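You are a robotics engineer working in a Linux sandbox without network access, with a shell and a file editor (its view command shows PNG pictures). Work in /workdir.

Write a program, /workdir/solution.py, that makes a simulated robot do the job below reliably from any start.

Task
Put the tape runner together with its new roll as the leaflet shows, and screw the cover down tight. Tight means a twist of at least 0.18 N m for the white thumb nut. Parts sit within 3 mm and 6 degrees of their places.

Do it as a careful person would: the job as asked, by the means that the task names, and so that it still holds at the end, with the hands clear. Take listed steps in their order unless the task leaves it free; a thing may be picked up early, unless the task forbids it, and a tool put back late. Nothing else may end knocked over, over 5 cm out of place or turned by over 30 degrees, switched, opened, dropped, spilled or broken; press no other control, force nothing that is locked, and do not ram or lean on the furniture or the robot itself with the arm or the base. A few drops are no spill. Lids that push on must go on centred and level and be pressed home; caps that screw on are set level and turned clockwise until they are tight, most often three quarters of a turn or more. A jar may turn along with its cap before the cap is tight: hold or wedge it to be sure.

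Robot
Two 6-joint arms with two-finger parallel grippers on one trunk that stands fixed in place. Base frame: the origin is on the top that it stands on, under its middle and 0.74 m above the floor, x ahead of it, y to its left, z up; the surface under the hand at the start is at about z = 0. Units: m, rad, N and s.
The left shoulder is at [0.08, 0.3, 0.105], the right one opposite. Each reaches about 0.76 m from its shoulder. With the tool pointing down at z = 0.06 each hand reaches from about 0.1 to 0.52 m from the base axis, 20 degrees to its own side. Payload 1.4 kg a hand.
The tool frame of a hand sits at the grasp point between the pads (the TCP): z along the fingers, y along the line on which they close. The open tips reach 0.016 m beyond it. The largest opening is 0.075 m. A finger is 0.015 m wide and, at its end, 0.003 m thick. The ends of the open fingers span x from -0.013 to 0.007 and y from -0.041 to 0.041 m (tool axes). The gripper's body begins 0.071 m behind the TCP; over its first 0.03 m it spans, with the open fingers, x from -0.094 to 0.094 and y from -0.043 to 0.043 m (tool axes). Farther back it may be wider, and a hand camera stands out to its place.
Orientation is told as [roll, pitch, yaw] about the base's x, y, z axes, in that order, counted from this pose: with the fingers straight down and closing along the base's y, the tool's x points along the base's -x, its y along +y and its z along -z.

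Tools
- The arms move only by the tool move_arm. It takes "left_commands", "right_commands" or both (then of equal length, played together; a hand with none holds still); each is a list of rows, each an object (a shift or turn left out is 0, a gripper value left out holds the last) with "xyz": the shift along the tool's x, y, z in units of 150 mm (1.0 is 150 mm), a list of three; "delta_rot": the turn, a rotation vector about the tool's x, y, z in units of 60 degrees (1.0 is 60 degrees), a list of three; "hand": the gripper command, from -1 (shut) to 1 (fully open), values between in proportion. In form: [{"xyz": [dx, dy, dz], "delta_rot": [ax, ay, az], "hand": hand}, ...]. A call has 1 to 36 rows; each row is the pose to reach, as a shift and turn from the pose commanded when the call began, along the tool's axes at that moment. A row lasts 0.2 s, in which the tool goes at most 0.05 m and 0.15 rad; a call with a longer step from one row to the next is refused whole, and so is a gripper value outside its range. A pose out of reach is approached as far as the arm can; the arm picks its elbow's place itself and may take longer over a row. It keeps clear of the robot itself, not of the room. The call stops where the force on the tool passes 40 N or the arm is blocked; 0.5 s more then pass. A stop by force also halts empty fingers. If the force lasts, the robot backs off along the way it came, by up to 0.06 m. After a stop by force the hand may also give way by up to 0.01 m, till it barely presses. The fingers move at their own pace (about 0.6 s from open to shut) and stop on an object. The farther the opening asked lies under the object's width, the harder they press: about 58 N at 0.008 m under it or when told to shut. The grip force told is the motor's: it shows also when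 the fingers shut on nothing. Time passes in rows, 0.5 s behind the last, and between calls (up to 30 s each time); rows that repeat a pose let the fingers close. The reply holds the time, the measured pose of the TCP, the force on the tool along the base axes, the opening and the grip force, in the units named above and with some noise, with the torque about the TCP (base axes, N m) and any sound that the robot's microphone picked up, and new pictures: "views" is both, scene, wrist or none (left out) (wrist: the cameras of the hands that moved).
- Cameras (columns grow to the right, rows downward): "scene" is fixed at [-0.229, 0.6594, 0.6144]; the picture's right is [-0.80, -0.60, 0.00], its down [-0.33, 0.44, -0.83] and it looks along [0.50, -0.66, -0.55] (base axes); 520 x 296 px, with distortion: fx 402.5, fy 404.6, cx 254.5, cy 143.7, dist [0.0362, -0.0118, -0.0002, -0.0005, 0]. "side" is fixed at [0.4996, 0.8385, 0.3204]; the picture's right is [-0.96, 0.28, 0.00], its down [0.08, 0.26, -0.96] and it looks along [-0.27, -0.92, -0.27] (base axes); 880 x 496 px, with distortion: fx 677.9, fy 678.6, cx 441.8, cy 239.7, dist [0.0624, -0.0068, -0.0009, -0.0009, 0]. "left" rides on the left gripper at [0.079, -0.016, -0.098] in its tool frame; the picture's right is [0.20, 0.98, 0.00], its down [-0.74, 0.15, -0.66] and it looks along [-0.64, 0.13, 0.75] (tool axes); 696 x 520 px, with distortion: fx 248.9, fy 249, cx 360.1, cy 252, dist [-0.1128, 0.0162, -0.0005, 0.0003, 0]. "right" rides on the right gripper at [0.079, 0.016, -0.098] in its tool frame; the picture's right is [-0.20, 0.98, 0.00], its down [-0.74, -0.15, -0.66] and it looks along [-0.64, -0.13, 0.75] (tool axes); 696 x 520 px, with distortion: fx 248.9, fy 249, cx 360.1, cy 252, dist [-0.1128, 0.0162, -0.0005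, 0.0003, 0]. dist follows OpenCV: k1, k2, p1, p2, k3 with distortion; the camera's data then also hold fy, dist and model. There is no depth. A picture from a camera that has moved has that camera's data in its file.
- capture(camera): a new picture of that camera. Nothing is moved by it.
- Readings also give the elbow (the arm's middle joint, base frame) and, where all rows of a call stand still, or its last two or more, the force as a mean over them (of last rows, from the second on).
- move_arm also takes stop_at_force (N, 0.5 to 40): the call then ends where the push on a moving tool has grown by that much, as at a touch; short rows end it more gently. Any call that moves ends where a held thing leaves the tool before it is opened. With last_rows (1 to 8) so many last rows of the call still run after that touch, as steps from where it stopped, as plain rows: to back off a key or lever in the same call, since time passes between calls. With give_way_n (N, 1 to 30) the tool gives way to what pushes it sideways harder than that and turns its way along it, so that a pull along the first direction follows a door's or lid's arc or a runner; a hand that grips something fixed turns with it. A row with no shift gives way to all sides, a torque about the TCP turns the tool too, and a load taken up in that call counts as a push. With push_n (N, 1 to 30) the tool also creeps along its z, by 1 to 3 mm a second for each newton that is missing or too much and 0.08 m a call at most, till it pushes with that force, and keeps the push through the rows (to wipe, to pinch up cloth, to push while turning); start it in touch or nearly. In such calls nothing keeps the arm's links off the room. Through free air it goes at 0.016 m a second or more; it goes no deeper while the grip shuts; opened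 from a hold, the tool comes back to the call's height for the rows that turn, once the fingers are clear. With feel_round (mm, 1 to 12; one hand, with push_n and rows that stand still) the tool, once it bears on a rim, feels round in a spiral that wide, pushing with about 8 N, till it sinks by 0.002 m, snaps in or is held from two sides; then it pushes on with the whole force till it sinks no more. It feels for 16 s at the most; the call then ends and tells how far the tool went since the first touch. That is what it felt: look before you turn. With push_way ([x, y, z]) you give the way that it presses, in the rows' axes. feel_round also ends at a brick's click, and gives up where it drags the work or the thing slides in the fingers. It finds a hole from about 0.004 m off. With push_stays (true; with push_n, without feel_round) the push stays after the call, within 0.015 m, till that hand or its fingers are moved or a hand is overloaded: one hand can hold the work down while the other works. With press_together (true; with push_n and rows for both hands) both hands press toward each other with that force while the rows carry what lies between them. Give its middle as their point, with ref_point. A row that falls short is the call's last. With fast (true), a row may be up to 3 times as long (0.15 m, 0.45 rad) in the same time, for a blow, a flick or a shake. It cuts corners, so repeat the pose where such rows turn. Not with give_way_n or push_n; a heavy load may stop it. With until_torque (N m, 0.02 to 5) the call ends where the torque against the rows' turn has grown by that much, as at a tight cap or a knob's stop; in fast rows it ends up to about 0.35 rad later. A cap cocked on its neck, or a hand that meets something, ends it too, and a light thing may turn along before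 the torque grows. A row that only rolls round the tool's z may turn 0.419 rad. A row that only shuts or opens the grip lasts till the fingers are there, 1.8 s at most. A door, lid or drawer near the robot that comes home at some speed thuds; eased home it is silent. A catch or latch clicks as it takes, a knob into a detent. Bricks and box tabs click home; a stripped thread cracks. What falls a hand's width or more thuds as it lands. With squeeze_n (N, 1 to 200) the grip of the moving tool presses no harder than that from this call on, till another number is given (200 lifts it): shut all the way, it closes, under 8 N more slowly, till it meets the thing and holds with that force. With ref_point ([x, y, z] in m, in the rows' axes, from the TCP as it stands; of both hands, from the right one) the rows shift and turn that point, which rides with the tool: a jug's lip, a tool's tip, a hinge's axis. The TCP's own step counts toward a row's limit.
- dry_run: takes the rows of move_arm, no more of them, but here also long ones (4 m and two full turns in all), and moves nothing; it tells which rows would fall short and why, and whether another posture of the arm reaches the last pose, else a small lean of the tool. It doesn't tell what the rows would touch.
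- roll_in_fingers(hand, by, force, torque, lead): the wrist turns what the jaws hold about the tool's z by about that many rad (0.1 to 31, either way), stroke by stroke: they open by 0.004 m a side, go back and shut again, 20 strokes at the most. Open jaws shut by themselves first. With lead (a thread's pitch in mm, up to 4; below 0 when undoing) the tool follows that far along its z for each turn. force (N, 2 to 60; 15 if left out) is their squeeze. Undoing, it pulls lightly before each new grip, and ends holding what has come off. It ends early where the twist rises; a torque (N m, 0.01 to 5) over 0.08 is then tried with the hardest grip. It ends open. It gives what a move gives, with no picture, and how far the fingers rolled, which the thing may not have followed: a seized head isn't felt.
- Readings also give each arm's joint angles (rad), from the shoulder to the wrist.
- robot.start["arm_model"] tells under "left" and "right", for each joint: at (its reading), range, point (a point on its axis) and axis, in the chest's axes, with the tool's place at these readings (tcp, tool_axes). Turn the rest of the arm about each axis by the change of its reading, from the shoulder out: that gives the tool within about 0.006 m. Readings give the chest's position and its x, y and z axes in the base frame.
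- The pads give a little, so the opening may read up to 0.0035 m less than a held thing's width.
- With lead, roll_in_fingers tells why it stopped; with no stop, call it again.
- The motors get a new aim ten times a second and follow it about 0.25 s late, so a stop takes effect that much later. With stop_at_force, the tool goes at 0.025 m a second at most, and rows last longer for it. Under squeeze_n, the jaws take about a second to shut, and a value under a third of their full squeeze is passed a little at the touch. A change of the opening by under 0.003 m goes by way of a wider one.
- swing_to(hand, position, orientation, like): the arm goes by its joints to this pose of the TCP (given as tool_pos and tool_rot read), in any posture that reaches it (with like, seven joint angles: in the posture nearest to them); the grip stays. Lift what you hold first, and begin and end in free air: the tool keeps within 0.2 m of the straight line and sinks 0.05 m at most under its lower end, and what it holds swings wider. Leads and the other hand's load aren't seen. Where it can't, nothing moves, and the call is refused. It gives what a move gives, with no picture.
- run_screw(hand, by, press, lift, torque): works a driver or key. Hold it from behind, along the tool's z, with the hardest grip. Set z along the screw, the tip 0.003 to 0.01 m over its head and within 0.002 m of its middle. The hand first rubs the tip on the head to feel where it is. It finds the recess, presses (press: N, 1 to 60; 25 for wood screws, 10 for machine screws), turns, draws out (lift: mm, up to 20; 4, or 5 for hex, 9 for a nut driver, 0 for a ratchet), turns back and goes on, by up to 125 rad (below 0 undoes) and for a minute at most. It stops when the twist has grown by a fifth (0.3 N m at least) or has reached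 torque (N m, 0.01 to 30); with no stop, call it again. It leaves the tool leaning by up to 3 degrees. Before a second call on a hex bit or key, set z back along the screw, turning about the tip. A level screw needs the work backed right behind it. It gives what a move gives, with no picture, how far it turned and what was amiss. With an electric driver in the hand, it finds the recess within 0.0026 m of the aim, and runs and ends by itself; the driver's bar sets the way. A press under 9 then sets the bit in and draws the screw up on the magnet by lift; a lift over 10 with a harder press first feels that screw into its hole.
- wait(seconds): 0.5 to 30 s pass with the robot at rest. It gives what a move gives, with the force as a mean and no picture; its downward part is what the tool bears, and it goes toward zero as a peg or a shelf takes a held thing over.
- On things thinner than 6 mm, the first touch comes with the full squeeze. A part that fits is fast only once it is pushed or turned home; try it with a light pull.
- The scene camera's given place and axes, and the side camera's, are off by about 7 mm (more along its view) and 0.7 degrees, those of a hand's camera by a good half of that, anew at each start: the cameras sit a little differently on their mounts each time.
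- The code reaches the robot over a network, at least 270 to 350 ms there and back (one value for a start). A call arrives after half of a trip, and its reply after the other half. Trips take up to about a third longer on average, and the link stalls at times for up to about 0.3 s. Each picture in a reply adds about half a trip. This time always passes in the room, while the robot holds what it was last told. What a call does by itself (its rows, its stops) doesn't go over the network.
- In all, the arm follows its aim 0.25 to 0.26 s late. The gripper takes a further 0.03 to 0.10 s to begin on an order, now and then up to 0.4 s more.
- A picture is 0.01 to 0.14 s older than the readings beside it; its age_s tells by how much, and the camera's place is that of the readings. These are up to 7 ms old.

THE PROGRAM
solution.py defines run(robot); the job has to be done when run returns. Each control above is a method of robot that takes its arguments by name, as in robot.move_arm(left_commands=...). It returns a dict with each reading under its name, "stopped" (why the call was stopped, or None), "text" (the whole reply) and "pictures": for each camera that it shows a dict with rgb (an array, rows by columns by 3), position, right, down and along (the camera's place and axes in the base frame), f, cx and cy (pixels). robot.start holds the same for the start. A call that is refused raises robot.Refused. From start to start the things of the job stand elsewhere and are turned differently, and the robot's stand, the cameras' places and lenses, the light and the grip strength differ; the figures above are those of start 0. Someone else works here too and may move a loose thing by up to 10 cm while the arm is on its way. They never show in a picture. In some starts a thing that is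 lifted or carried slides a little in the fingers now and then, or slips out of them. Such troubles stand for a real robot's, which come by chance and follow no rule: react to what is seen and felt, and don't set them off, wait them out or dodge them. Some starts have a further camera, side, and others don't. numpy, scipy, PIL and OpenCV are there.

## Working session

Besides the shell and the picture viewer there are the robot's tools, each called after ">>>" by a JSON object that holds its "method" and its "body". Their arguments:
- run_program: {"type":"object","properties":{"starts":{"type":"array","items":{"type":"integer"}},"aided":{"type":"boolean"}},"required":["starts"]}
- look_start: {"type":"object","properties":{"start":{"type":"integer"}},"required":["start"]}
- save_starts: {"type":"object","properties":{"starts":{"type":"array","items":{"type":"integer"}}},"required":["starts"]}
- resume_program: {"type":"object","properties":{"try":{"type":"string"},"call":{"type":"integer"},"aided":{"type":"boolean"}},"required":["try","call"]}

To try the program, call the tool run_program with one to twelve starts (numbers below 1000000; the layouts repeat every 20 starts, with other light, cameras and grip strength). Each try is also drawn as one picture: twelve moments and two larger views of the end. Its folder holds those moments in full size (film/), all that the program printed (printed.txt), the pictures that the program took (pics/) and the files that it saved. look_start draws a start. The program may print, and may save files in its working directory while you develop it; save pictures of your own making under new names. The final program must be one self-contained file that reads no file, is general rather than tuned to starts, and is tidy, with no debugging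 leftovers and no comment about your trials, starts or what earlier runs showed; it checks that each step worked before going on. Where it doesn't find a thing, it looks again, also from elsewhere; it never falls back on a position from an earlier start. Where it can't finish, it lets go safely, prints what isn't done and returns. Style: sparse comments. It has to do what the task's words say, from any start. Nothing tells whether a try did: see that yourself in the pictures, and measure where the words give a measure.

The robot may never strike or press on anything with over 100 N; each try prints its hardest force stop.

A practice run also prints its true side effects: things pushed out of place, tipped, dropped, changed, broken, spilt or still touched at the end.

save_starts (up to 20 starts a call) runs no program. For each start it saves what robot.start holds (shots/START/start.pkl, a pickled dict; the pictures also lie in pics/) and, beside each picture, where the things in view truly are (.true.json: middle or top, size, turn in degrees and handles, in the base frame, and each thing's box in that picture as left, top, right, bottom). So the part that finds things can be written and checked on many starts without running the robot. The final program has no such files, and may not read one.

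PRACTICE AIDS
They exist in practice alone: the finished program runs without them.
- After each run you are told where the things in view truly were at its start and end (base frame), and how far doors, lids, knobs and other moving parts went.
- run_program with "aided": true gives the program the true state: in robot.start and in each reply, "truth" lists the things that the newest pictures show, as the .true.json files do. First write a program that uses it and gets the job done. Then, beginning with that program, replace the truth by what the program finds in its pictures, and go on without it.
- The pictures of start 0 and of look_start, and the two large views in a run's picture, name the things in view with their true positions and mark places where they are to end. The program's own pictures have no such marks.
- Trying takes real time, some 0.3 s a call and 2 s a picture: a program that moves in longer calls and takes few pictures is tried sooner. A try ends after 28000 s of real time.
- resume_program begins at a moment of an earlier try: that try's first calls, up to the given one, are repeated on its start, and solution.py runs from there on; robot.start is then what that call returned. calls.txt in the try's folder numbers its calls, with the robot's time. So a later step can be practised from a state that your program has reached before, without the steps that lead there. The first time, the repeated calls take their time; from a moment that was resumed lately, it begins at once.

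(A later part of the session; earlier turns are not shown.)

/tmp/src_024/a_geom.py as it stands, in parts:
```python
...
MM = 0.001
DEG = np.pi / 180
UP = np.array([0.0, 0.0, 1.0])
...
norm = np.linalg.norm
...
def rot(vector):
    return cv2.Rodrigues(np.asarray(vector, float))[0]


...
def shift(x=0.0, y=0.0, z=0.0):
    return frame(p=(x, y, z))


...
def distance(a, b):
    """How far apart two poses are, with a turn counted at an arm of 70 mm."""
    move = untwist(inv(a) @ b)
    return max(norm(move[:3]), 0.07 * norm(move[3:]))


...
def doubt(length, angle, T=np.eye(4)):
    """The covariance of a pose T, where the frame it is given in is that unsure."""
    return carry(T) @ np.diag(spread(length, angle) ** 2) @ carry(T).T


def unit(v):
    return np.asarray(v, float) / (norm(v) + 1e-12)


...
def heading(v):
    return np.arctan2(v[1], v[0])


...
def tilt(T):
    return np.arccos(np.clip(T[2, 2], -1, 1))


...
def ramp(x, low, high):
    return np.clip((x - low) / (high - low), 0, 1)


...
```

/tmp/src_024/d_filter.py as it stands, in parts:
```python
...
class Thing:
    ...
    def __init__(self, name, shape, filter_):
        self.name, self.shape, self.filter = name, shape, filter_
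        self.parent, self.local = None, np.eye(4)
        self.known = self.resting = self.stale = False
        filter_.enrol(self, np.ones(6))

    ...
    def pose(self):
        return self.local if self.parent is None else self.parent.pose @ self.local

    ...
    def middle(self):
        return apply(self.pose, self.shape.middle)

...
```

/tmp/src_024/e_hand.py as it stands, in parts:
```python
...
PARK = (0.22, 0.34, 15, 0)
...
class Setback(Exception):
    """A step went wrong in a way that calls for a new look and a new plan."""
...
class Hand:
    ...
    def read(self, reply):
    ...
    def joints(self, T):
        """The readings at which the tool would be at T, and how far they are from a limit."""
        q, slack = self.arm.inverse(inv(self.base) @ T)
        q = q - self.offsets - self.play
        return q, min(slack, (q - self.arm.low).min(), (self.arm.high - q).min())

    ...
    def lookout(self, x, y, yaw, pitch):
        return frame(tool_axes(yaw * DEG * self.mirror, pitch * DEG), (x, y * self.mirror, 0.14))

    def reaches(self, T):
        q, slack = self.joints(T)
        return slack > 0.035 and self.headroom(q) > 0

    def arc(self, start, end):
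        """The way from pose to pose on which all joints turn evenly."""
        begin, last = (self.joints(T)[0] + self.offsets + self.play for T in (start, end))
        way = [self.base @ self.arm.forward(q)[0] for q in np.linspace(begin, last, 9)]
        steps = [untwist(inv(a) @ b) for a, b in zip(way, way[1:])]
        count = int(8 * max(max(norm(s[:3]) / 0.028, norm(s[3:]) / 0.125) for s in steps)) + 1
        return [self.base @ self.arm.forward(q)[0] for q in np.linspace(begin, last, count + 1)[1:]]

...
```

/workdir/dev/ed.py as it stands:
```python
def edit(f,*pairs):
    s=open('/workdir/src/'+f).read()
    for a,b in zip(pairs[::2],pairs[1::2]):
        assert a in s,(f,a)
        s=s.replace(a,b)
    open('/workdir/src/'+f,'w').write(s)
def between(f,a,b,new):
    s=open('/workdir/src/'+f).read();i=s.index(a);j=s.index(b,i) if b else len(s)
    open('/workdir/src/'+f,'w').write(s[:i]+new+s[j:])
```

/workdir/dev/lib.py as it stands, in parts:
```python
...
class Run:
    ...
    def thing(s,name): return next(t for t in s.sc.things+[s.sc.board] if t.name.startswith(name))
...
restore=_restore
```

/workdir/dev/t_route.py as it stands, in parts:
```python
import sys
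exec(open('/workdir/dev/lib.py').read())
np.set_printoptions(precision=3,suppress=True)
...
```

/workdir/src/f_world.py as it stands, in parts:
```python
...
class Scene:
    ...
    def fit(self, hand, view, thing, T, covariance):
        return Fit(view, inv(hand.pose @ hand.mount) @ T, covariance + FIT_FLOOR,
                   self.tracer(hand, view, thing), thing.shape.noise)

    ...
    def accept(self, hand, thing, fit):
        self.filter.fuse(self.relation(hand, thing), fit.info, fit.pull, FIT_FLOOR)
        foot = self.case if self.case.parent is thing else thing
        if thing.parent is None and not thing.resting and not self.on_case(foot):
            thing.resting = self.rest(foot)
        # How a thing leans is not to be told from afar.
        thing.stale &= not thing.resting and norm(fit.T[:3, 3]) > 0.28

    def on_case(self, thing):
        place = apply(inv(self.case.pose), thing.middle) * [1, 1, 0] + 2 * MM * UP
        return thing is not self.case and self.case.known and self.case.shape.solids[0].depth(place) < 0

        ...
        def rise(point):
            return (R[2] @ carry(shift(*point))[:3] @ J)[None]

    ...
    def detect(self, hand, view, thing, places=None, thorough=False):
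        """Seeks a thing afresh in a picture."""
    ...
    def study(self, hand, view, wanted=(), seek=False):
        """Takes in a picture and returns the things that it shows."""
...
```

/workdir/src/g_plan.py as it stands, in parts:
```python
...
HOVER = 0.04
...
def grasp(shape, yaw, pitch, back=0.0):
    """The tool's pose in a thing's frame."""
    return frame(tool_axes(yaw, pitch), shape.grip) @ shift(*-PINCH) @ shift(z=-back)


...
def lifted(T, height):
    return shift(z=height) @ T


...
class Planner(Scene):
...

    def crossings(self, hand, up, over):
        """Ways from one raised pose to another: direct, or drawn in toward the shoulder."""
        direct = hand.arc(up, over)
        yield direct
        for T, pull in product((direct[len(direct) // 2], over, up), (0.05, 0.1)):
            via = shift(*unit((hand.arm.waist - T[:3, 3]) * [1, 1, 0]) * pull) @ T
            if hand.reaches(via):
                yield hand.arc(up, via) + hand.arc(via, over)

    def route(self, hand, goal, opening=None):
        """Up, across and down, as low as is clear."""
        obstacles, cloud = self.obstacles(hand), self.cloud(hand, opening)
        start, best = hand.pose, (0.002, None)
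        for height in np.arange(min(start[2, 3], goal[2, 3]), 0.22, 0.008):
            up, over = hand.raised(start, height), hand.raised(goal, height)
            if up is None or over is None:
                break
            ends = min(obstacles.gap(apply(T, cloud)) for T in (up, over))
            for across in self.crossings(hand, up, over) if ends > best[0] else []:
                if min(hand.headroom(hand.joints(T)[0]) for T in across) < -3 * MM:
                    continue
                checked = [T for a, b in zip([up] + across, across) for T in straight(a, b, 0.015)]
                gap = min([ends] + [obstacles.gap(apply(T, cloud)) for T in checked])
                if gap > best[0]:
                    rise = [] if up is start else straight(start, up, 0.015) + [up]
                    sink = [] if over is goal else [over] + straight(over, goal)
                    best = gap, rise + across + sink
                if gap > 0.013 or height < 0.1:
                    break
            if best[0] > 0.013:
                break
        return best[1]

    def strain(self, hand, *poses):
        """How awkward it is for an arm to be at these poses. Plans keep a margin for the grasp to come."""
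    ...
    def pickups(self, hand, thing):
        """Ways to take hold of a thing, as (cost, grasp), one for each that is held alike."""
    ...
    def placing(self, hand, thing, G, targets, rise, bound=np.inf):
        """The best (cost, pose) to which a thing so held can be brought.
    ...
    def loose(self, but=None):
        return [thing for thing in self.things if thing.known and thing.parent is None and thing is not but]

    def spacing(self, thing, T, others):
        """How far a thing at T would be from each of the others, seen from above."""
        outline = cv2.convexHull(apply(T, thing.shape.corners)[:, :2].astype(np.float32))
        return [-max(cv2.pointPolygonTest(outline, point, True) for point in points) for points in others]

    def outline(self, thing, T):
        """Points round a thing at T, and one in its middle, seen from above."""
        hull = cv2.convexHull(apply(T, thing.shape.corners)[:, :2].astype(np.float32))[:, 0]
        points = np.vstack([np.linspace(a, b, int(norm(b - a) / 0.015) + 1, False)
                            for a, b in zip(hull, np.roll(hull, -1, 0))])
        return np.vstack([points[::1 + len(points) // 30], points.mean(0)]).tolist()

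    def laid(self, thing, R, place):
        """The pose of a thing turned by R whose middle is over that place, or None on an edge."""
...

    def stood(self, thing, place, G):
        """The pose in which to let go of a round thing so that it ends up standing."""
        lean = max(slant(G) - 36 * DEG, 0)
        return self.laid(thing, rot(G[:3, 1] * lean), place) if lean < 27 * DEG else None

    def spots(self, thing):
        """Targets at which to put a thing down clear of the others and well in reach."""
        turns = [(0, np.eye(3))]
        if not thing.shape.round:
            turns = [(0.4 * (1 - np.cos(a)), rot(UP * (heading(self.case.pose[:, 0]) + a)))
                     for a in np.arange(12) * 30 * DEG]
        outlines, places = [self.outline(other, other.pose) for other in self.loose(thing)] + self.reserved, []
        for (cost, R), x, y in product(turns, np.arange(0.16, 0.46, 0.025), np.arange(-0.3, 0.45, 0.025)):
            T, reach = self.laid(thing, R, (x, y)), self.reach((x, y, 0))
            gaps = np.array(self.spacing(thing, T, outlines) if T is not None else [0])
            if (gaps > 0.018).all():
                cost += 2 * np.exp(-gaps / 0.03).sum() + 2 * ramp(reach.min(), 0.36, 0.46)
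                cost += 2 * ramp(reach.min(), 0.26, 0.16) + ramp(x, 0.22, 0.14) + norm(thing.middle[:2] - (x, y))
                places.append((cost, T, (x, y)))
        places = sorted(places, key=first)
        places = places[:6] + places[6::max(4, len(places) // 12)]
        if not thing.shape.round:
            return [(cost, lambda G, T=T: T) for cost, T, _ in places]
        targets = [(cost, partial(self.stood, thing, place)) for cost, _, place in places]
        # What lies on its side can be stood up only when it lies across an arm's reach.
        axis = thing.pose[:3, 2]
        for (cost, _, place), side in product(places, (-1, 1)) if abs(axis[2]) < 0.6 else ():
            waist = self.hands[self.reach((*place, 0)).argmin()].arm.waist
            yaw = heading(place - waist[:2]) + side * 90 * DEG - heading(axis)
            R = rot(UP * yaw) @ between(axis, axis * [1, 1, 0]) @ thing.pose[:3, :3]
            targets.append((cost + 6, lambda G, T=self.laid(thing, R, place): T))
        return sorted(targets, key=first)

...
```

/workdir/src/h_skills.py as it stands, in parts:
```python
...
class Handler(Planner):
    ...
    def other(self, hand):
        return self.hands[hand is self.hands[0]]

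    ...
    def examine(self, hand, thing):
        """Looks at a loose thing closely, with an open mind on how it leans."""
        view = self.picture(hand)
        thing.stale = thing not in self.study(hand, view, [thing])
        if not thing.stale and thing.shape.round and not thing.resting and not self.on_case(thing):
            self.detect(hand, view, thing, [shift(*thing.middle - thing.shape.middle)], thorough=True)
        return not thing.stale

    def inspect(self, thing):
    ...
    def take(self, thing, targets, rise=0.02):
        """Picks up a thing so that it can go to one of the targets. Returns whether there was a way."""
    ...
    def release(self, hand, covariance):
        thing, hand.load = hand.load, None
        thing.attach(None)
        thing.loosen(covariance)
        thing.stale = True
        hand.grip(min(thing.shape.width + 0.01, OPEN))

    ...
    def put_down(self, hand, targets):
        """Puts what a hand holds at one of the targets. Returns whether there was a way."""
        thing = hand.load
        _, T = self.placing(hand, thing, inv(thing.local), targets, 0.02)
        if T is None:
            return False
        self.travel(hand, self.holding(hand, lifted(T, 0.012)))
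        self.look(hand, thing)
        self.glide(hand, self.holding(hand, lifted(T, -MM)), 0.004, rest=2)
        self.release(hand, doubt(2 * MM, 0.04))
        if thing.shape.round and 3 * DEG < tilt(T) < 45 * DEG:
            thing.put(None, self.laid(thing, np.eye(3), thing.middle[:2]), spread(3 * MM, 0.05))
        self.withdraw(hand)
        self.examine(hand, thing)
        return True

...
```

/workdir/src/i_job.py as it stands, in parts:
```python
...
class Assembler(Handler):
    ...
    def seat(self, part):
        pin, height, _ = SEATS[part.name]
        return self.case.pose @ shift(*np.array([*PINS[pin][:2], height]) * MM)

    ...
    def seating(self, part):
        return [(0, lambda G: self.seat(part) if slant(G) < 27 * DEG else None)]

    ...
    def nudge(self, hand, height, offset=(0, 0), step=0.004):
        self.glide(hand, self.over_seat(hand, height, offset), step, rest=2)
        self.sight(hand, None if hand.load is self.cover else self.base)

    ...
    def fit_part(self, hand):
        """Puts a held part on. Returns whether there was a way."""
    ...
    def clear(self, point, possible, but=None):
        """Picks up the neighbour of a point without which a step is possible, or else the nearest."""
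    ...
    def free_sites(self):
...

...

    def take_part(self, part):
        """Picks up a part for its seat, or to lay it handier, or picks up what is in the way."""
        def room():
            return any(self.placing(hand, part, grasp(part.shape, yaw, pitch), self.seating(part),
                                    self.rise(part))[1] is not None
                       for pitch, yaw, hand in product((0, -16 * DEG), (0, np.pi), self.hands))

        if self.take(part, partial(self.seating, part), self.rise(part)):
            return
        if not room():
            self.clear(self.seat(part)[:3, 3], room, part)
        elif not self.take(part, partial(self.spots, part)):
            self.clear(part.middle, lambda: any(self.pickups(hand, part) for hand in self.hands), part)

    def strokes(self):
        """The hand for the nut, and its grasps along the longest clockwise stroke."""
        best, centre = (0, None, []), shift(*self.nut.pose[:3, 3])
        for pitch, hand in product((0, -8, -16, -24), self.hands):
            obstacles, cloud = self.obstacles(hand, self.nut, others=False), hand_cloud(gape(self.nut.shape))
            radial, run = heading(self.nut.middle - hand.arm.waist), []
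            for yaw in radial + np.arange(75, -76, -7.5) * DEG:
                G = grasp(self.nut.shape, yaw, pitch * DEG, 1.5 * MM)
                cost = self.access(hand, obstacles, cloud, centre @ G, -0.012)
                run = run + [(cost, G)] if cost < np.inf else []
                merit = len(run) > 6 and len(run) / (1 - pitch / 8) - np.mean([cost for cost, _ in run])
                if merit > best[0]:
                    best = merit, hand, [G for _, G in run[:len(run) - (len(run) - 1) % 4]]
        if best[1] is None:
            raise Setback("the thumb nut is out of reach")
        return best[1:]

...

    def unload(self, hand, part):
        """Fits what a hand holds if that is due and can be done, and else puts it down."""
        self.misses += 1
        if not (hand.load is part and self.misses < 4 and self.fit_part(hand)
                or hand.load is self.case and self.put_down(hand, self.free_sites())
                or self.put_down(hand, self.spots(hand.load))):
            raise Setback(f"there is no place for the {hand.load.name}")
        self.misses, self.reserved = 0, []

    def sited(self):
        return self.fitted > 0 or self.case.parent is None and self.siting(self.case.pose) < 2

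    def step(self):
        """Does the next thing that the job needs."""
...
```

```bash
cd /workdir/dev; export OMP_NUM_THREADS=1; cat > /tmp/e.py <<'E'
import sys;sys.path.insert(0,'/workdir/dev')
from ed import *
between('g_plan.py','    def crossings(self','    def route(self','''    def crossings(self, hand, up, over):
        """Ways from one raised pose to another: direct, drawn in toward the shoulder, or clear of the trunk."""
        direct = hand.arc(up, over)
        yield direct
        for pull, T in product((0.05, 0.1), (direct[len(direct) // 2], over, up)):
            for way in (unit((hand.arm.waist - T[:3, 3]) * [1, 1, 0]), np.array([1, 0, 0])):
                via = shift(*way * pull) @ T
                if hand.reaches(via):
                    yield hand.arc(up, via) + hand.arc(via, over)

''')
edit('g_plan.py','''        start, best = hand.pose, (0.002, None)
''','''        start, best = hand.pose, (1.5 * MM, None)
''','''if ends > best[0] else []:''','''if ends > best[0] + MM / 2 else []:''','''                if gap > best[0]:
''','''                if gap > best[0] + MM / 2:
''','''                if gap > 0.013 or height < 0.1:''','''                if gap > min(0.013, ends - MM) or height < 0.1:''')
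between('g_plan.py','    def stood(self','        # What lies on its side','''    def stood(self, thing, place, G):
        """The pose in which to let go of a round thing so that it ends up standing."""
        pitch = np.arctan2(G[2, 0], -G[2, 2])
        lean = np.clip(pitch, -36 * DEG, 24 * DEG) - pitch
        if abs(lean) < (27 if thing.shape.reversible else 35) * DEG:
            return self.laid(thing, rot(G[:3, 1] * lean), place)
        return None

    def spots(self, thing, ways=()):
        """Targets at which to put a thing down clear of the others, handy for these (hand, grasp) if any are."""
        turns = [(0, np.eye(3))]
        if not thing.shape.round:
            turns = [(0.4 * (1 - np.cos(a)), rot(UP * (heading(self.case.pose[:, 0]) + a)))
                     for a in np.arange(12) * 30 * DEG]
        outlines, places = [self.outline(other, other.pose) for other in self.loose(thing)] + self.reserved, []
        for (cost, R), x, y in product(turns, np.arange(0.16, 0.46, 0.025), np.arange(-0.3, 0.45, 0.025)):
            T, reach = self.laid(thing, R, (x, y)), self.reach((x, y, 0))
            gaps = np.array(self.spacing(thing, T, outlines) if T is not None else [0])
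            if (gaps > 0.018).all():
                cost += 2 * np.exp(-gaps / 0.03).sum() + 2 * ramp(reach.min(), 0.36, 0.46)
                cost += 2 * ramp(reach.min(), 0.26, 0.16) + ramp(x, 0.22, 0.14) + norm(thing.middle[:2] - (x, y))
                cost += sum(2 * np.exp(-(norm(old - (x, y)) / 0.04) ** 2) for old in thing.laid_at)
                places.append((cost, T, (x, y)))
        handy = [p for p in places if any(self.strain(hand, p[1] @ G, lifted(p[1] @ G, HOVER)) < 2 for hand, G in ways)]
        places = sorted(handy or places, key=first)
        if not thing.shape.round:
            return [(cost, lambda G, T=T: T) for cost, T, _ in places]
        places = places[:6] + places[6::max(2, len(places) // 16)]
        targets = [(cost, partial(self.stood, thing, place)) for cost, _, place in places]
''')
edit('d_filter.py','''        self.parent, self.local = None, np.eye(4)
''','''        self.parent, self.local, self.laid_at = None, np.eye(4), []
''')
edit('h_skills.py','''        self.release(hand, doubt(2 * MM, 0.04))
''','''        self.release(hand, doubt(2 * MM, 0.04))
        thing.laid_at.append(thing.middle[:2])
''','''        thing.stale = thing not in self.study(hand, view, [thing])
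        if not thing.stale and thing.shape.round and not thing.resting and not self.on_case(thing):
            self.detect(hand, view, thing, [shift(*thing.middle - thing.shape.middle)], thorough=True)
        return not thing.stale
''','''        seen = thing in self.study(hand, view, [thing])
        if seen and thing.shape.round and not thing.resting and not self.on_case(thing):
            self.detect(hand, view, thing, [shift(*thing.middle - thing.shape.middle)], thorough=True)
        thing.stale = not seen
        return seen
''')
edit('f_world.py','norm(fit.T[:3, 3]) > 0.28','norm(fit.T[:3, 3]) > 0.17 + thing.shape.radius')
between('i_job.py','    def take_part(self','    def strokes(self','''    def ways_on(self, part):
        """The (hand, grasp) by which a part could be put on its seat."""
        ways = [(hand, grasp(part.shape, yaw, pitch * DEG))
                for pitch, yaw, hand in product((0, -16), (0, np.pi)[:2 - part.shape.round], self.hands)]
        return [(hand, G) for hand, G in ways
                if self.placing(hand, part, G, self.seating(part), self.rise(part))[1] is not None]

    def take_part(self, part):
        """Picks up a part for its seat, or to lay it handier, or picks up what is in the way."""
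        if self.take(part, partial(self.seating, part), self.rise(part)):
            return
        ways = self.ways_on(part)
        if not ways:
            self.clear(self.seat(part)[:3, 3], partial(self.ways_on, part), part)
        elif not self.take(part, partial(self.spots, part, ways)):
            self.clear(part.middle, lambda: any(self.pickups(hand, part) for hand in self.hands), part)

''')
between('i_job.py','    def unload(self','    def sited(self','''    def unload(self, hand, part):
        """Fits what a hand holds if that is due and can be done, and else puts it down."""
        thing, self.misses = hand.load, self.misses + 1
        if not (thing is part and self.misses < 4 and self.fit_part(hand)
                or thing is self.case and self.put_down(hand, self.free_sites())
                or thing is part and self.put_down(hand, self.spots(part, self.ways_on(part)))
                or self.put_down(hand, self.spots(thing))):
            raise Setback(f"there is no place for the {thing.name}")
        self.misses, self.reserved = 0, []

''')
E
python /tmp/e.py; python t_route.py 25 75 18 131 143 | grep route
cat > t_step.py <<'E'
# what would the program do at these recorded moments?
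import sys,time
exec(open('/workdir/dev/lib.py').read())
np.set_printoptions(precision=3,suppress=True)
R=Run(int(sys.argv[1]),int(sys.argv[2]));sc=R.sc
class Done(Exception): pass
f=lambda T:(T[:3,3].round(3),round(np.arcsin(T[2,0])/DEG),round(heading(-T[:2,0])/DEG))
def drive(hand,goal,opening=None):
    if distance(goal,hand.lookout(*PARK))<.01:
        if distance(goal,hand.pose)>.02: hand.q=hand.joints(goal)[0];hand.nudge(np.zeros(18))
        return
    if opening: hand.opening=min(opening,hand.opening)
    print('  drive',hand.side,f(goal),'route',len(sc.route(hand,goal,opening) or []));raise Done
sc.drive=drive
tr=sc.transfer
def transfer(t,*a):
    t0=time.time();r=tr(t,*a)
    print('  plan',t.name,*((round(r[0],1),r[1].side,f(t.pose@r[2]),'->',f(r[3]@r[2]),'lean',round(tilt(r[3])/DEG)) if r[1] else ('none',)),'%.1fs'%(time.time()-t0));return r
sc.transfer=transfer
for n in sys.argv[3:]:
    restore(sc,R.states[('at',int(n))]);print(n);t0=time.time()
    try:
        for _ in range(2): sc.step()
    except Done: pass
    except Setback as e: print(e)
    print('  %.1fs'%(time.time()-t0))
E
python t_step.py 25 75 204; python t_step.py 25 69 193; python t_step.py 25 70 149 158 164
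```

```text
left (array([ 0.159, -0.011,  0.035]), 1, -93, array([ 79.,  21., 100.,  55.,  97., -12.])) (array([ 0.286, -0.083,  0.048]), 0, 20, array([54., 41., 66., 70., 90., 76.])) route 28
right (array([ 0.326, -0.068,  0.075]), 0, 40, array([42., 31., 77., 73., 90.,  1.])) (array([ 0.128, -0.143,  0.05 ]), 38, 175, array([110.,  -4., 142.,  60., 123., -60.])) route 43
left (array([ 0.153, -0.146,  0.02 ]), 38, 176, array([ 97.,  43.,  83.,  52., 128., -85.])) (array([0.28 , 0.081, 0.043]), -36, -48, array([ 44., -12., 139.,  15.,  88.,  -0.])) route 36
204
  plan thumb nut none 0.2s
  plan thumb nut 3.8 right (array([ 0.172, -0.255,  0.025]), 20, 11) -> (array([ 0.335, -0.249,  0.033]), 24, 92) lean 32 0.5s
  drive right (array([ 0.184, -0.246,  0.062]), 20, 11) route 12
  1.0s
193
  plan thumb nut none 0.2s
  plan thumb nut 3.4 right (array([ 0.228, -0.214,  0.018]), 11, 34) -> (array([ 0.335, -0.25 ,  0.023]), 24, -74) lean 32 0.8s
  drive right (array([ 0.234, -0.209,  0.057]), 11, 34) route 8
  1.4s
149
  plan cover none 0.0s
  plan cover 3.4 left (array([ 0.433, -0.088,  0.059]), -32, -10) -> (array([0.419, 0.217, 0.059]), -32, -41) lean 0 0.2s
  drive left (array([ 0.412, -0.084,  0.093]), -32, -10) route 24
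  0.9s
158
  drive right (array([ 0.352, -0.303,  0.063]), -16, -11) route 16
  0.9s
164
  plan cover none 0.0s
  plan cover 4.2 right (array([ 0.355, -0.306,  0.05 ]), 0, -11) -> (array([ 0.166, -0.168,  0.05 ]), 0, -71) lean 0 0.2s
  drive right (array([ 0.355, -0.306,  0.09 ]), 0, -11) route 3
  0.8s
```

```bash
cd /workdir && cat dev/build.sh && dev/build.sh dev && wc -l solution.py src/*.py && ls; ls tries 2>/dev/null | tail -5
```

```text
#!/bin/bash
# build.sh            -> final ; build.sh dev [extra.py] -> with recorder
cd /workdir
if [ -z "$1" ]; then cat src/[a-z]_*.py > solution.py; else shift; cat src/[a-z]_*.py "$@" dev/rec.py > solution.py; fi
python -m py_compile solution.py && wc -l solution.py
2250 solution.py
  2250 solution.py
   232 src/a_geom.py
   243 src/b_shapes.py
   219 src/c_view.py
    94 src/d_filter.py
   212 src/e_hand.py
   308 src/f_world.py
   297 src/g_plan.py
   205 src/h_skills.py
   321 src/i_job.py
    11 src/z_run.py
  4392 total
__pycache__
dev
pics
runs
shots
solution.py
src
start0
summ.py
```

```bash
cd /workdir && cat src/i_job.py src/z_run.py
```

```text
# ---------------------------------------------------------------- the job

# In the leaflet's order: the pin that a part goes on, the height of its seat, and
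# the heights of its foot at which it meets something that guides it (mm).
SEATS = {"small wheel": ("drive", 5.2, [26.4]), "large wheel": ("post", 5.2, [48.5]),
         "spool": ("drive", 9.2, [30.2]), "tape roll": ("post", 9.2, [48.5, 30.2]),
         "guide roller": ("guide", 4.6, [26.4]), "nose roller": ("nose", 4.6, [26.4]),
         "cover": ("post", 5.2, [20.5, 9]), "thumb nut": ("post", 41.4, [48.5])}
THREAD = 5.5 * MM
# The twist to reach beyond that of running down (N m), and the push that keeps the runner from turning along (N).
TIGHT, PUSH = 0.31, 22


class Assembler(Handler):
    def __init__(self, robot):
        super().__init__(robot)
        self.parts = [next(t for t in self.things if t.name == name) for name in SEATS]
        self.fitted, self.misses, self.tight, self.running = 0, 0, False, [0.05]

    @property
    def base(self):
        """What shows of the runner."""
        return self.cover if self.case.parent is self.cover else self.case

    def seat(self, part):
        pin, height, _ = SEATS[part.name]
        return self.case.pose @ shift(*np.array([*PINS[pin][:2], height]) * MM)

    def mouths(self, part):
        """How far over its seat a part meets its guides."""
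        return (np.array(SEATS[part.name][2]) - SEATS[part.name][1]) * MM

    def rise(self, part):
        return max(self.mouths(part)[0] + 0.008, 0.033 * (part is self.cover))

    def seating(self, part):
        return [(0, lambda G: self.seat(part) if slant(G) < 27 * DEG else None)]

    def misfit(self, part):
        """Where a part is, seen from its seat, leaving out the spin of a round one."""
        T = inv(self.seat(part)) @ part.pose
        return frame(between(UP, T[:3, 2]), T[:3, 3]) if part.shape.round else T

    def seated(self, part):
        error = untwist(self.misfit(part))
        most = (3.5 * MM, 1.9 * MM, 3 * DEG) if part is self.cover else (2.5 * MM, 2.5 * MM, 6 * DEG)
        return norm(error[:2]) < most[0] and -8 * MM < error[2] < most[1] and norm(error[3:]) < most[2]

    def over_seat(self, hand, height, offset=(0, 0)):
        part, seat = hand.load, self.seat(hand.load)
        return self.holding(hand, seat @ shift(*offset, height) @ inv(self.misfit(part)) @ inv(seat) @ part.pose)

    def sight(self, hand, base):
        """Measures a held part against what it goes on, as far as that shows."""
        seen = self.study(hand, self.picture(hand), [hand.load, base])
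        for thing in (hand.load, base):
            if thing and thing not in seen:
                thing.stale = True
                raise Setback(f"the {thing.name} is not in sight")

    def nudge(self, hand, height, offset=(0, 0), step=0.004):
        self.glide(hand, self.over_seat(hand, height, offset), step, rest=2)
        self.sight(hand, None if hand.load is self.cover else self.base)

    def line_up(self, hand, height):
        ends = np.array([PINS["post"], PINS["nose"]]) * MM * [hand.load is self.cover, 0, 0]
        for tries in range(4):
            T = self.misfit(hand.load)
            if (norm((apply(T, ends) - ends)[:, :2], axis=1).max() < (0.8 + 0.15 * tries) * MM
                    and T[2, 3] < height + 4 * MM and tilt(T) < 1.5 * DEG):
                return
            self.nudge(hand, height)

    def thread(self, hand):
        """Lowers a part onto its pin, feeling a little to the sides where it does not go."""
        part = hand.load
        for mouth in self.mouths(part):
            depth = max(mouth - 7 * MM, -MM)
            for offset in [(0, 0), (0, 0), *ring(1.2 * MM, sides=5)[[0, 2, 4, 1, 3]]]:
                self.line_up(hand, mouth + 3 * MM)
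                self.nudge(hand, depth, offset, 0.002)
                if self.misfit(part)[2, 3] < (mouth + max(depth, 0)) / 2:
                    break
                self.nudge(hand, mouth + 4 * MM)
            else:
                raise Setback(f"the {part.name} does not go on")
        self.glide(hand, self.over_seat(hand, -0.5 * MM), 0.002, rest=2)

    def present(self, hand, target):
        """Brings a held part over its seat. The cover stops beside it first, to see the case."""
        part = hand.load
        goal = self.holding(hand, lifted(target, self.rise(part)))
        if part is self.cover:
            asides = filter(hand.reaches, [shift(*offset, 0.018) @ goal for offset in ring(0.075, sides=12)])
            self.travel(hand, max(asides, key=lambda T: self.share(hand, self.case, T), default=goal))
            self.sight(hand, self.case)
            goal = self.over_seat(hand, self.rise(part))
        self.travel(hand, goal)
        self.sight(hand, None if part is self.cover else self.base)
        if norm(self.misfit(part)[:2, 3]) > 0.012:
            raise Setback("the runner has moved")

    def fit_part(self, hand):
        """Puts a held part on. Returns whether there was a way."""
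        part = hand.load
        self.locate(self.base)
        _, target = self.placing(hand, part, inv(part.local), self.seating(part), self.rise(part))
        if target is None:
            return False
        self.present(hand, target)
        self.thread(hand)
        self.release(hand, doubt([0.7 * MM, 0.7 * MM, 2 * MM], [0.03, 0.03, 0.01]))
        self.withdraw(hand)
        self.study(hand, self.picture(hand), [part, self.base])
        return True

    def clear(self, point, possible, but=None):
        """Picks up the neighbour of a point without which a step is possible, or else the nearest."""
        def rank(thing):
            thing.known = False
            helps = possible()
            thing.known = True
            return not helps, norm(thing.middle - point) - thing.shape.radius

        near = [t for t in self.loose(but) if t is not self.base and norm(t.middle - point) < 0.13 + t.shape.radius]
        for thing in sorted(near, key=rank):
            self.reserved = [self.outline(thing, thing.pose)]
            if self.take(thing, partial(self.spots, thing)):
                return
        raise Setback("there is no way to get on")

    def free_sites(self):
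        return [(cost, lambda G, T=T: T) for cost, T, blockers in self.sites() if not blockers][:60]

    def take_case(self):
        """Picks up the case to lay it flat and in reach, or first what is in the way of that."""
        for _, site, blockers in self.sites()[:1]:
            self.reserved = [self.outline(self.case, site)]
            if any(self.take(thing, partial(self.spots, thing)) for thing in blockers):
                return
        self.reserved = []
        if not self.take(self.case, self.free_sites):
            self.clear(self.case.middle, lambda: self.plan(self.case, self.free_sites, 0.02)[1])

    def ways_on(self, part):
        """The (hand, grasp) by which a part could be put on its seat."""
        ways = [(hand, grasp(part.shape, yaw, pitch * DEG))
                for pitch, yaw, hand in product((0, -16), (0, np.pi)[:2 - part.shape.round], self.hands)]
        return [(hand, G) for hand, G in ways
                if self.placing(hand, part, G, self.seating(part), self.rise(part))[1] is not None]

    def take_part(self, part):
        """Picks up a part for its seat, or to lay it handier, or picks up what is in the way."""
        if self.take(part, partial(self.seating, part), self.rise(part)):
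            return
        ways = self.ways_on(part)
        if not ways:
            self.clear(self.seat(part)[:3, 3], partial(self.ways_on, part), part)
        elif not self.take(part, partial(self.spots, part, ways)):
            self.clear(part.middle, lambda: any(self.pickups(hand, part) for hand in self.hands), part)

    def strokes(self):
        """The hand for the nut, and its grasps along the longest clockwise stroke."""
        best, centre = (0, None, []), shift(*self.nut.pose[:3, 3])
        for pitch, hand in product((0, -8, -16, -24), self.hands):
            obstacles, cloud = self.obstacles(hand, self.nut, others=False), hand_cloud(gape(self.nut.shape))
            radial, run = heading(self.nut.middle - hand.arm.waist), []
            for yaw in radial + np.arange(75, -76, -7.5) * DEG:
                G = grasp(self.nut.shape, yaw, pitch * DEG, 1.5 * MM)
                cost = self.access(hand, obstacles, cloud, centre @ G, -0.012)
                run = run + [(cost, G)] if cost < np.inf else []
                merit = len(run) > 6 and len(run) / (1 - pitch / 8) - np.mean([cost for cost, _ in run])
                if merit > best[0]:
                    best = merit, hand, [G for _, G in run[:len(run) - (len(run) - 1) % 4]]
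        if best[1] is None:
            raise Setback("the thumb nut is out of reach")
        return best[1:]

    def grip_nut(self, hand, G):
        """Takes hold of the nut on its post. Returns the frame about whose z it turns."""
        for _ in range(2):
            if not self.look(hand, self.nut, self.cover) and self.nut.stale:
                raise Setback("the thumb nut is not in sight")
            goal = shift(*self.nut.pose[:3, 3]) @ G
            near = distance(hand.pose, goal) < 5 * MM
            hand.settle(goal, MM, 2)
            if near:
                break
        hand.grip(0)
        if abs(hand.opening - self.nut.shape.width + MM) > 3 * MM:
            self.leave_nut(hand)
            raise Setback("the thumb nut is not gripped squarely")
        return shift(*self.nut.pose[:2, 3], (hand.pose @ inv(G))[2, 3])

    def leave_nut(self, hand, moved=np.zeros(2)):
        hand.follow([hand.pose], pressing=True)
        hand.grip(gape(self.nut.shape))
        self.cover.local = shift(*moved) @ self.cover.local
        self.cover.loosen(doubt([1.5 * MM, 1.5 * MM, 0], [0, 0, 0.04 + norm(moved) / 0.05]))
        self.nut.loosen(doubt([0.2 * MM, 0.2 * MM, 0.6 * MM], [0.01, 0.01, 0]))
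        self.nut.stale = self.cover.stale = True

    def nut_down(self):
        return self.misfit(self.nut)[2, 3] < 2.2 * MM - THREAD

    def run_nut(self, hand, poses, depth, torque):
        if hand.follow([lifted(T, -depth) for T in poses], pressing=True, until_torque=torque):
            self.running.append(hand.torque[2])

    def snug(self, hand, poses):
        """Bears on the nut and turns it, in small steps once it gets stiff. Returns whether it got tight."""
        depth, free, twists = 8 * MM, hand.force[2], []
        for k, T in enumerate(poses[:1] + poses):
            if not hand.follow([lifted(T, -depth)], rest=3, pressing=True):
                break
            depth = min(depth + np.clip((PUSH - hand.force[2] + free) / 2500, -3 * MM, 4 * MM), 16 * MM)
            twists.append(hand.torque[2] - np.median(self.running))
            twist_now, sliding = np.mean(twists[-2:]), norm((hand.pose - T)[:2, 3]) > 6 * MM
            if k > 2 and twist_now > TIGHT - 0.06 * sliding:
                print(f"The thumb nut takes {twist_now:.2f} N m more than in running down.")
                return True
            if sliding:
                break
            if k == 3 and twist_now < 0.08:
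                self.run_nut(hand, poses[k:], depth, 0.25)
                break
        return False

    def tighten(self):
        """Runs the nut down stroke by stroke until it is tight."""
        self.locate(self.cover)
        hand, grasps = self.strokes()
        self.travel(hand, shift(*self.nut.pose[:3, 3]) @ grasps[0] @ shift(z=-0.02), gape(self.nut.shape))
        for _ in range(11 * 48 // (len(grasps) - 1)):
            axis = self.grip_nut(hand, grasps[0])
            poses, gripped = [axis @ G for G in grasps], hand.pose @ inv(grasps[0])
            if self.nut_down():
                self.tight = self.snug(hand, poses)
            else:
                self.run_nut(hand, poses[:1] + poses, 4 * MM, 0.4)
            done = np.argmin([norm(hand.pose[:3, :3] - G[:3, :3]) for G in grasps])
            moved = (hand.pose @ inv(grasps[done]) - gripped)[:2, 3]
            moved *= ramp(norm(moved), 3 * MM, 6 * MM)
            self.leave_nut(hand, moved)
            if self.tight:
                break
            self.move(hand, [shift(*moved) @ T for T in poses[done::-1]], rest=2)
        self.withdraw(hand)
        self.look(hand, self.nut, self.cover)
        self.tight &= self.nut_down()
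        if not self.tight:
            raise Setback("the thumb nut is not down and tight")

    def unload(self, hand, part):
        """Fits what a hand holds if that is due and can be done, and else puts it down."""
        thing, self.misses = hand.load, self.misses + 1
        if not (thing is part and self.misses < 4 and self.fit_part(hand)
                or thing is self.case and self.put_down(hand, self.free_sites())
                or thing is part and self.put_down(hand, self.spots(part, self.ways_on(part)))
                or self.put_down(hand, self.spots(thing))):
            raise Setback(f"there is no place for the {thing.name}")
        self.misses, self.reserved = 0, []

    def sited(self):
        return self.fitted > 0 or self.case.parent is None and self.siting(self.case.pose) < 2

    def step(self):
        """Does the next thing that the job needs."""
        if not self.board.known:
            return self.survey()
        part = self.parts[self.fitted] if self.fitted < len(self.parts) else None
        for hand in self.hands:
            if hand.load:
                return self.unload(hand, part if self.sited() else None)
        self.misses = 0
        self.locate(self.base)
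        if not self.sited():
            return self.take_case()
        if not part:
            return self.tighten()
        self.locate(part)
        if not self.seated(part):
            return self.take_part(part)
        if part is self.cover:
            self.case.attach(part)
        else:
            part.attach(self.case)
        self.fitted += 1

    def attempt(self, action, *arguments):
        """Returns whether an action went without a setback."""
        try:
            action(*arguments)
        except (Setback, self.robot.Refused) as setback:
            print(f"Setback: {setback}.")
            return False
        return True

    def work(self):
        setbacks = 0
        for _ in range(100):
            fitted = self.fitted
            if not self.attempt(self.step):
                setbacks += 1
                for hand in self.hands:
                    self.attempt(self.recover, hand)
            if self.fitted > fitted:
                setbacks = 0
            if self.tight or setbacks > 7:
                return

    def stand_clear(self):
        for hand in self.hands:
            if hand.load:
                self.attempt(self.put_down, hand, self.spots(hand.load))
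            if hand.load:
                self.attempt(self.let_go, hand)
            if self.board.known:
                self.attempt(self.park, hand)


def run(robot):
    job = Assembler(robot)
    job.work()
    job.stand_clear()
    if job.tight:
        print("The tape runner is put together and its cover is screwed down tight.")
    else:
        left = [f"fitting the {part.name}" for part in job.parts[job.fitted:]]
        print("Not done:", ", ".join(left + ["tightening the thumb nut"]))
```

>>> {"method": "run_program", "body": {"starts": [69,75,70], "aided": true}}

```text
start 69: the program ran to its end; ended at 717 s after 378 calls; force stops 0; side effects: none; picture: runs/026_start69/film.png
truly, at the start (base frame, m): tape runner case middle [0.225, 0.055, 0.033], turned 15.0 degrees; large drive wheel middle [0.434, 0.206, 0.021], turned 4.0 degrees; small drive wheel middle [0.357, 0.191, 0.021], turned 5.0 degrees; new tape roll middle [0.242, 0.289, 0.016], turned 24.0 degrees; red winding spool middle [0.33, 0.245, 0.016], turned -132.0 degrees; black nose roller middle [0.271, 0.172, 0.018], turned 39.0 degrees; green guide roller middle [0.427, -0.113, 0.018], turned -13.0 degrees; tape runner cover middle [0.439, 0.014, 0.031], turned 75.0 degrees; white thumb nut middle [0.223, -0.218, 0.012], turned 7.0 degrees; runner project board middle [0.363, 0.088, 0.004], turned -88.0 degrees; leaflet middle [0.632, 0.108, 0.133], turned -90.0 degrees
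truly, at the end (base frame, m): tape runner case middle [0.287, 0.009, 0.033], turned 55.0 degrees; large drive wheel middle [0.312, 0.045, 0.026], turned -31.0 degrees; small drive wheel middle [0.283, 0.004, 0.026], turned -30.0 degrees; new tape roll middle [0.312, 0.046, 0.026], turned -86.0 degrees; red winding spool middle [0.282, 0.005, 0.026], turned 180.0 degrees; black nose roller middle [0.24, -0.057, 0.023], turned -56.0 degrees; green guide roller middle [0.256, -0.026, 0.023], turned 13.0 degrees; tape runner cover middle [0.287, 0.01, 0.035], turned 55.0 degrees; white thumb nut middle [0.312, 0.045, 0.051], turned -92.0 degrees; runner project board middle [0.363, 0.088, 0.004], turned -88.0 degrees
The thumb nut takes 0.38 N m more than in running down.
The tape runner is put together and its cover is screwed down tight.
calls 378 pics 106 cpu 47

start 75: the program ran to its end; ended at 732 s after 359 calls; force stops 0; side effects: none; picture: runs/026_start75/film.png
truly, at the start (base frame, m): tape runner case middle [0.161, -0.012, 0.031], turned -93.0 degrees; large drive wheel middle [0.486, 0.354, 0.013], turned -49.0 degrees; small drive wheel middle [0.421, 0.117, 0.021], turned -165.0 degrees; new tape roll middle [0.345, 0.055, 0.016], turned -79.0 degrees; red winding spool middle [0.291, 0.155, 0.016], turned 86.0 degrees; black nose roller middle [0.164, -0.138, 0.009], turned -94.0 degrees; green guide roller middle [0.257, -0.003, 0.018], turned -110.0 degrees; tape runner cover middle [0.28, -0.241, 0.031], turned 80.0 degrees; white thumb nut middle [0.174, -0.249, 0.012], turned -125.0 degrees; runner project board middle [0.322, 0.024, 0.004], turned -89.0 degrees; leaflet middle [0.59, 0.039, 0.133], turned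 -89.0 degrees
truly, at the end (base frame, m): tape runner case middle [0.29, -0.075, 0.033], turned 16.0 degrees; large drive wheel middle [0.332, -0.063, 0.026], turned -109.0 degrees; small drive wheel middle [0.284, -0.077, 0.026], turned 166.0 degrees; new tape roll middle [0.334, -0.063, 0.026], turned 162.0 degrees; red winding spool middle [0.284, -0.077, 0.026], turned -14.0 degrees; black nose roller middle [0.212, -0.098, 0.023], turned -167.0 degrees; green guide roller middle [0.245, -0.083, 0.023], turned -123.0 degrees; tape runner cover middle [0.291, -0.075, 0.035], turned 16.0 degrees; white thumb nut middle [0.332, -0.063, 0.051], turned -46.0 degrees; runner project board middle [0.322, 0.024, 0.004], turned -89.0 degrees
The thumb nut takes 0.36 N m more than in running down.
The tape runner is put together and its cover is screwed down tight.
calls 359 pics 102 cpu 53

start 70: the program ran to its end; ended at 720 s after 389 calls; force stops 0; side effects: none; picture: runs/026_start70/film.png
truly, at the start (base frame, m): tape runner case middle [0.236, 0.106, 0.033], turned -110.0 degrees; large drive wheel middle [0.36, 0.194, 0.021], turned -94.0 degrees; small drive wheel middle [0.247, 0.305, 0.021], turned 7.0 degrees; new tape roll middle [0.421, 0.317, 0.016], turned 166.0 degrees; red winding spool middle [0.462, 0.19, 0.016], turned -79.0 degrees; black nose roller middle [0.3, -0.208, 0.018], turned -72.0 degrees; green guide roller middle [0.474, -0.256, 0.01], turned 103.0 degrees; tape runner cover middle [0.419, -0.082, 0.031], turned 171.0 degrees; white thumb nut middle [0.269, -0.067, 0.015], turned -105.0 degrees; runner project board middle [0.37, 0.09, 0.004], turned -90.0 degrees; leaflet middle [0.641,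 0.048, 0.133], turned -89.0 degrees
truly, at the end (base frame, m): tape runner case middle [0.309, 0.064, 0.033], turned 128.0 degrees; large drive wheel middle [0.282, 0.098, 0.026], turned -132.0 degrees; small drive wheel middle [0.313, 0.058, 0.026], turned -61.0 degrees; new tape roll middle [0.282, 0.098, 0.026], turned 128.0 degrees; red winding spool middle [0.312, 0.059, 0.026], turned -179.0 degrees; black nose roller middle [0.358, -0.001, 0.023], turned -50.0 degrees; green guide roller middle [0.332, 0.024, 0.023], turned -54.0 degrees; tape runner cover middle [0.308, 0.064, 0.035], turned 127.0 degrees; white thumb nut middle [0.282, 0.098, 0.051], turned -135.0 degrees; runner project board middle [0.37, 0.09, 0.004], turned -90.0 degrees
Setback: the left hand was stopped: out of reach.
Setback: the thumb nut is not between the fingers.
The thumb nut takes 0.36 N m more than in running down.
The tape runner is put together and its cover is screwed down tight.
calls 389 pics 112 cpu 49
```

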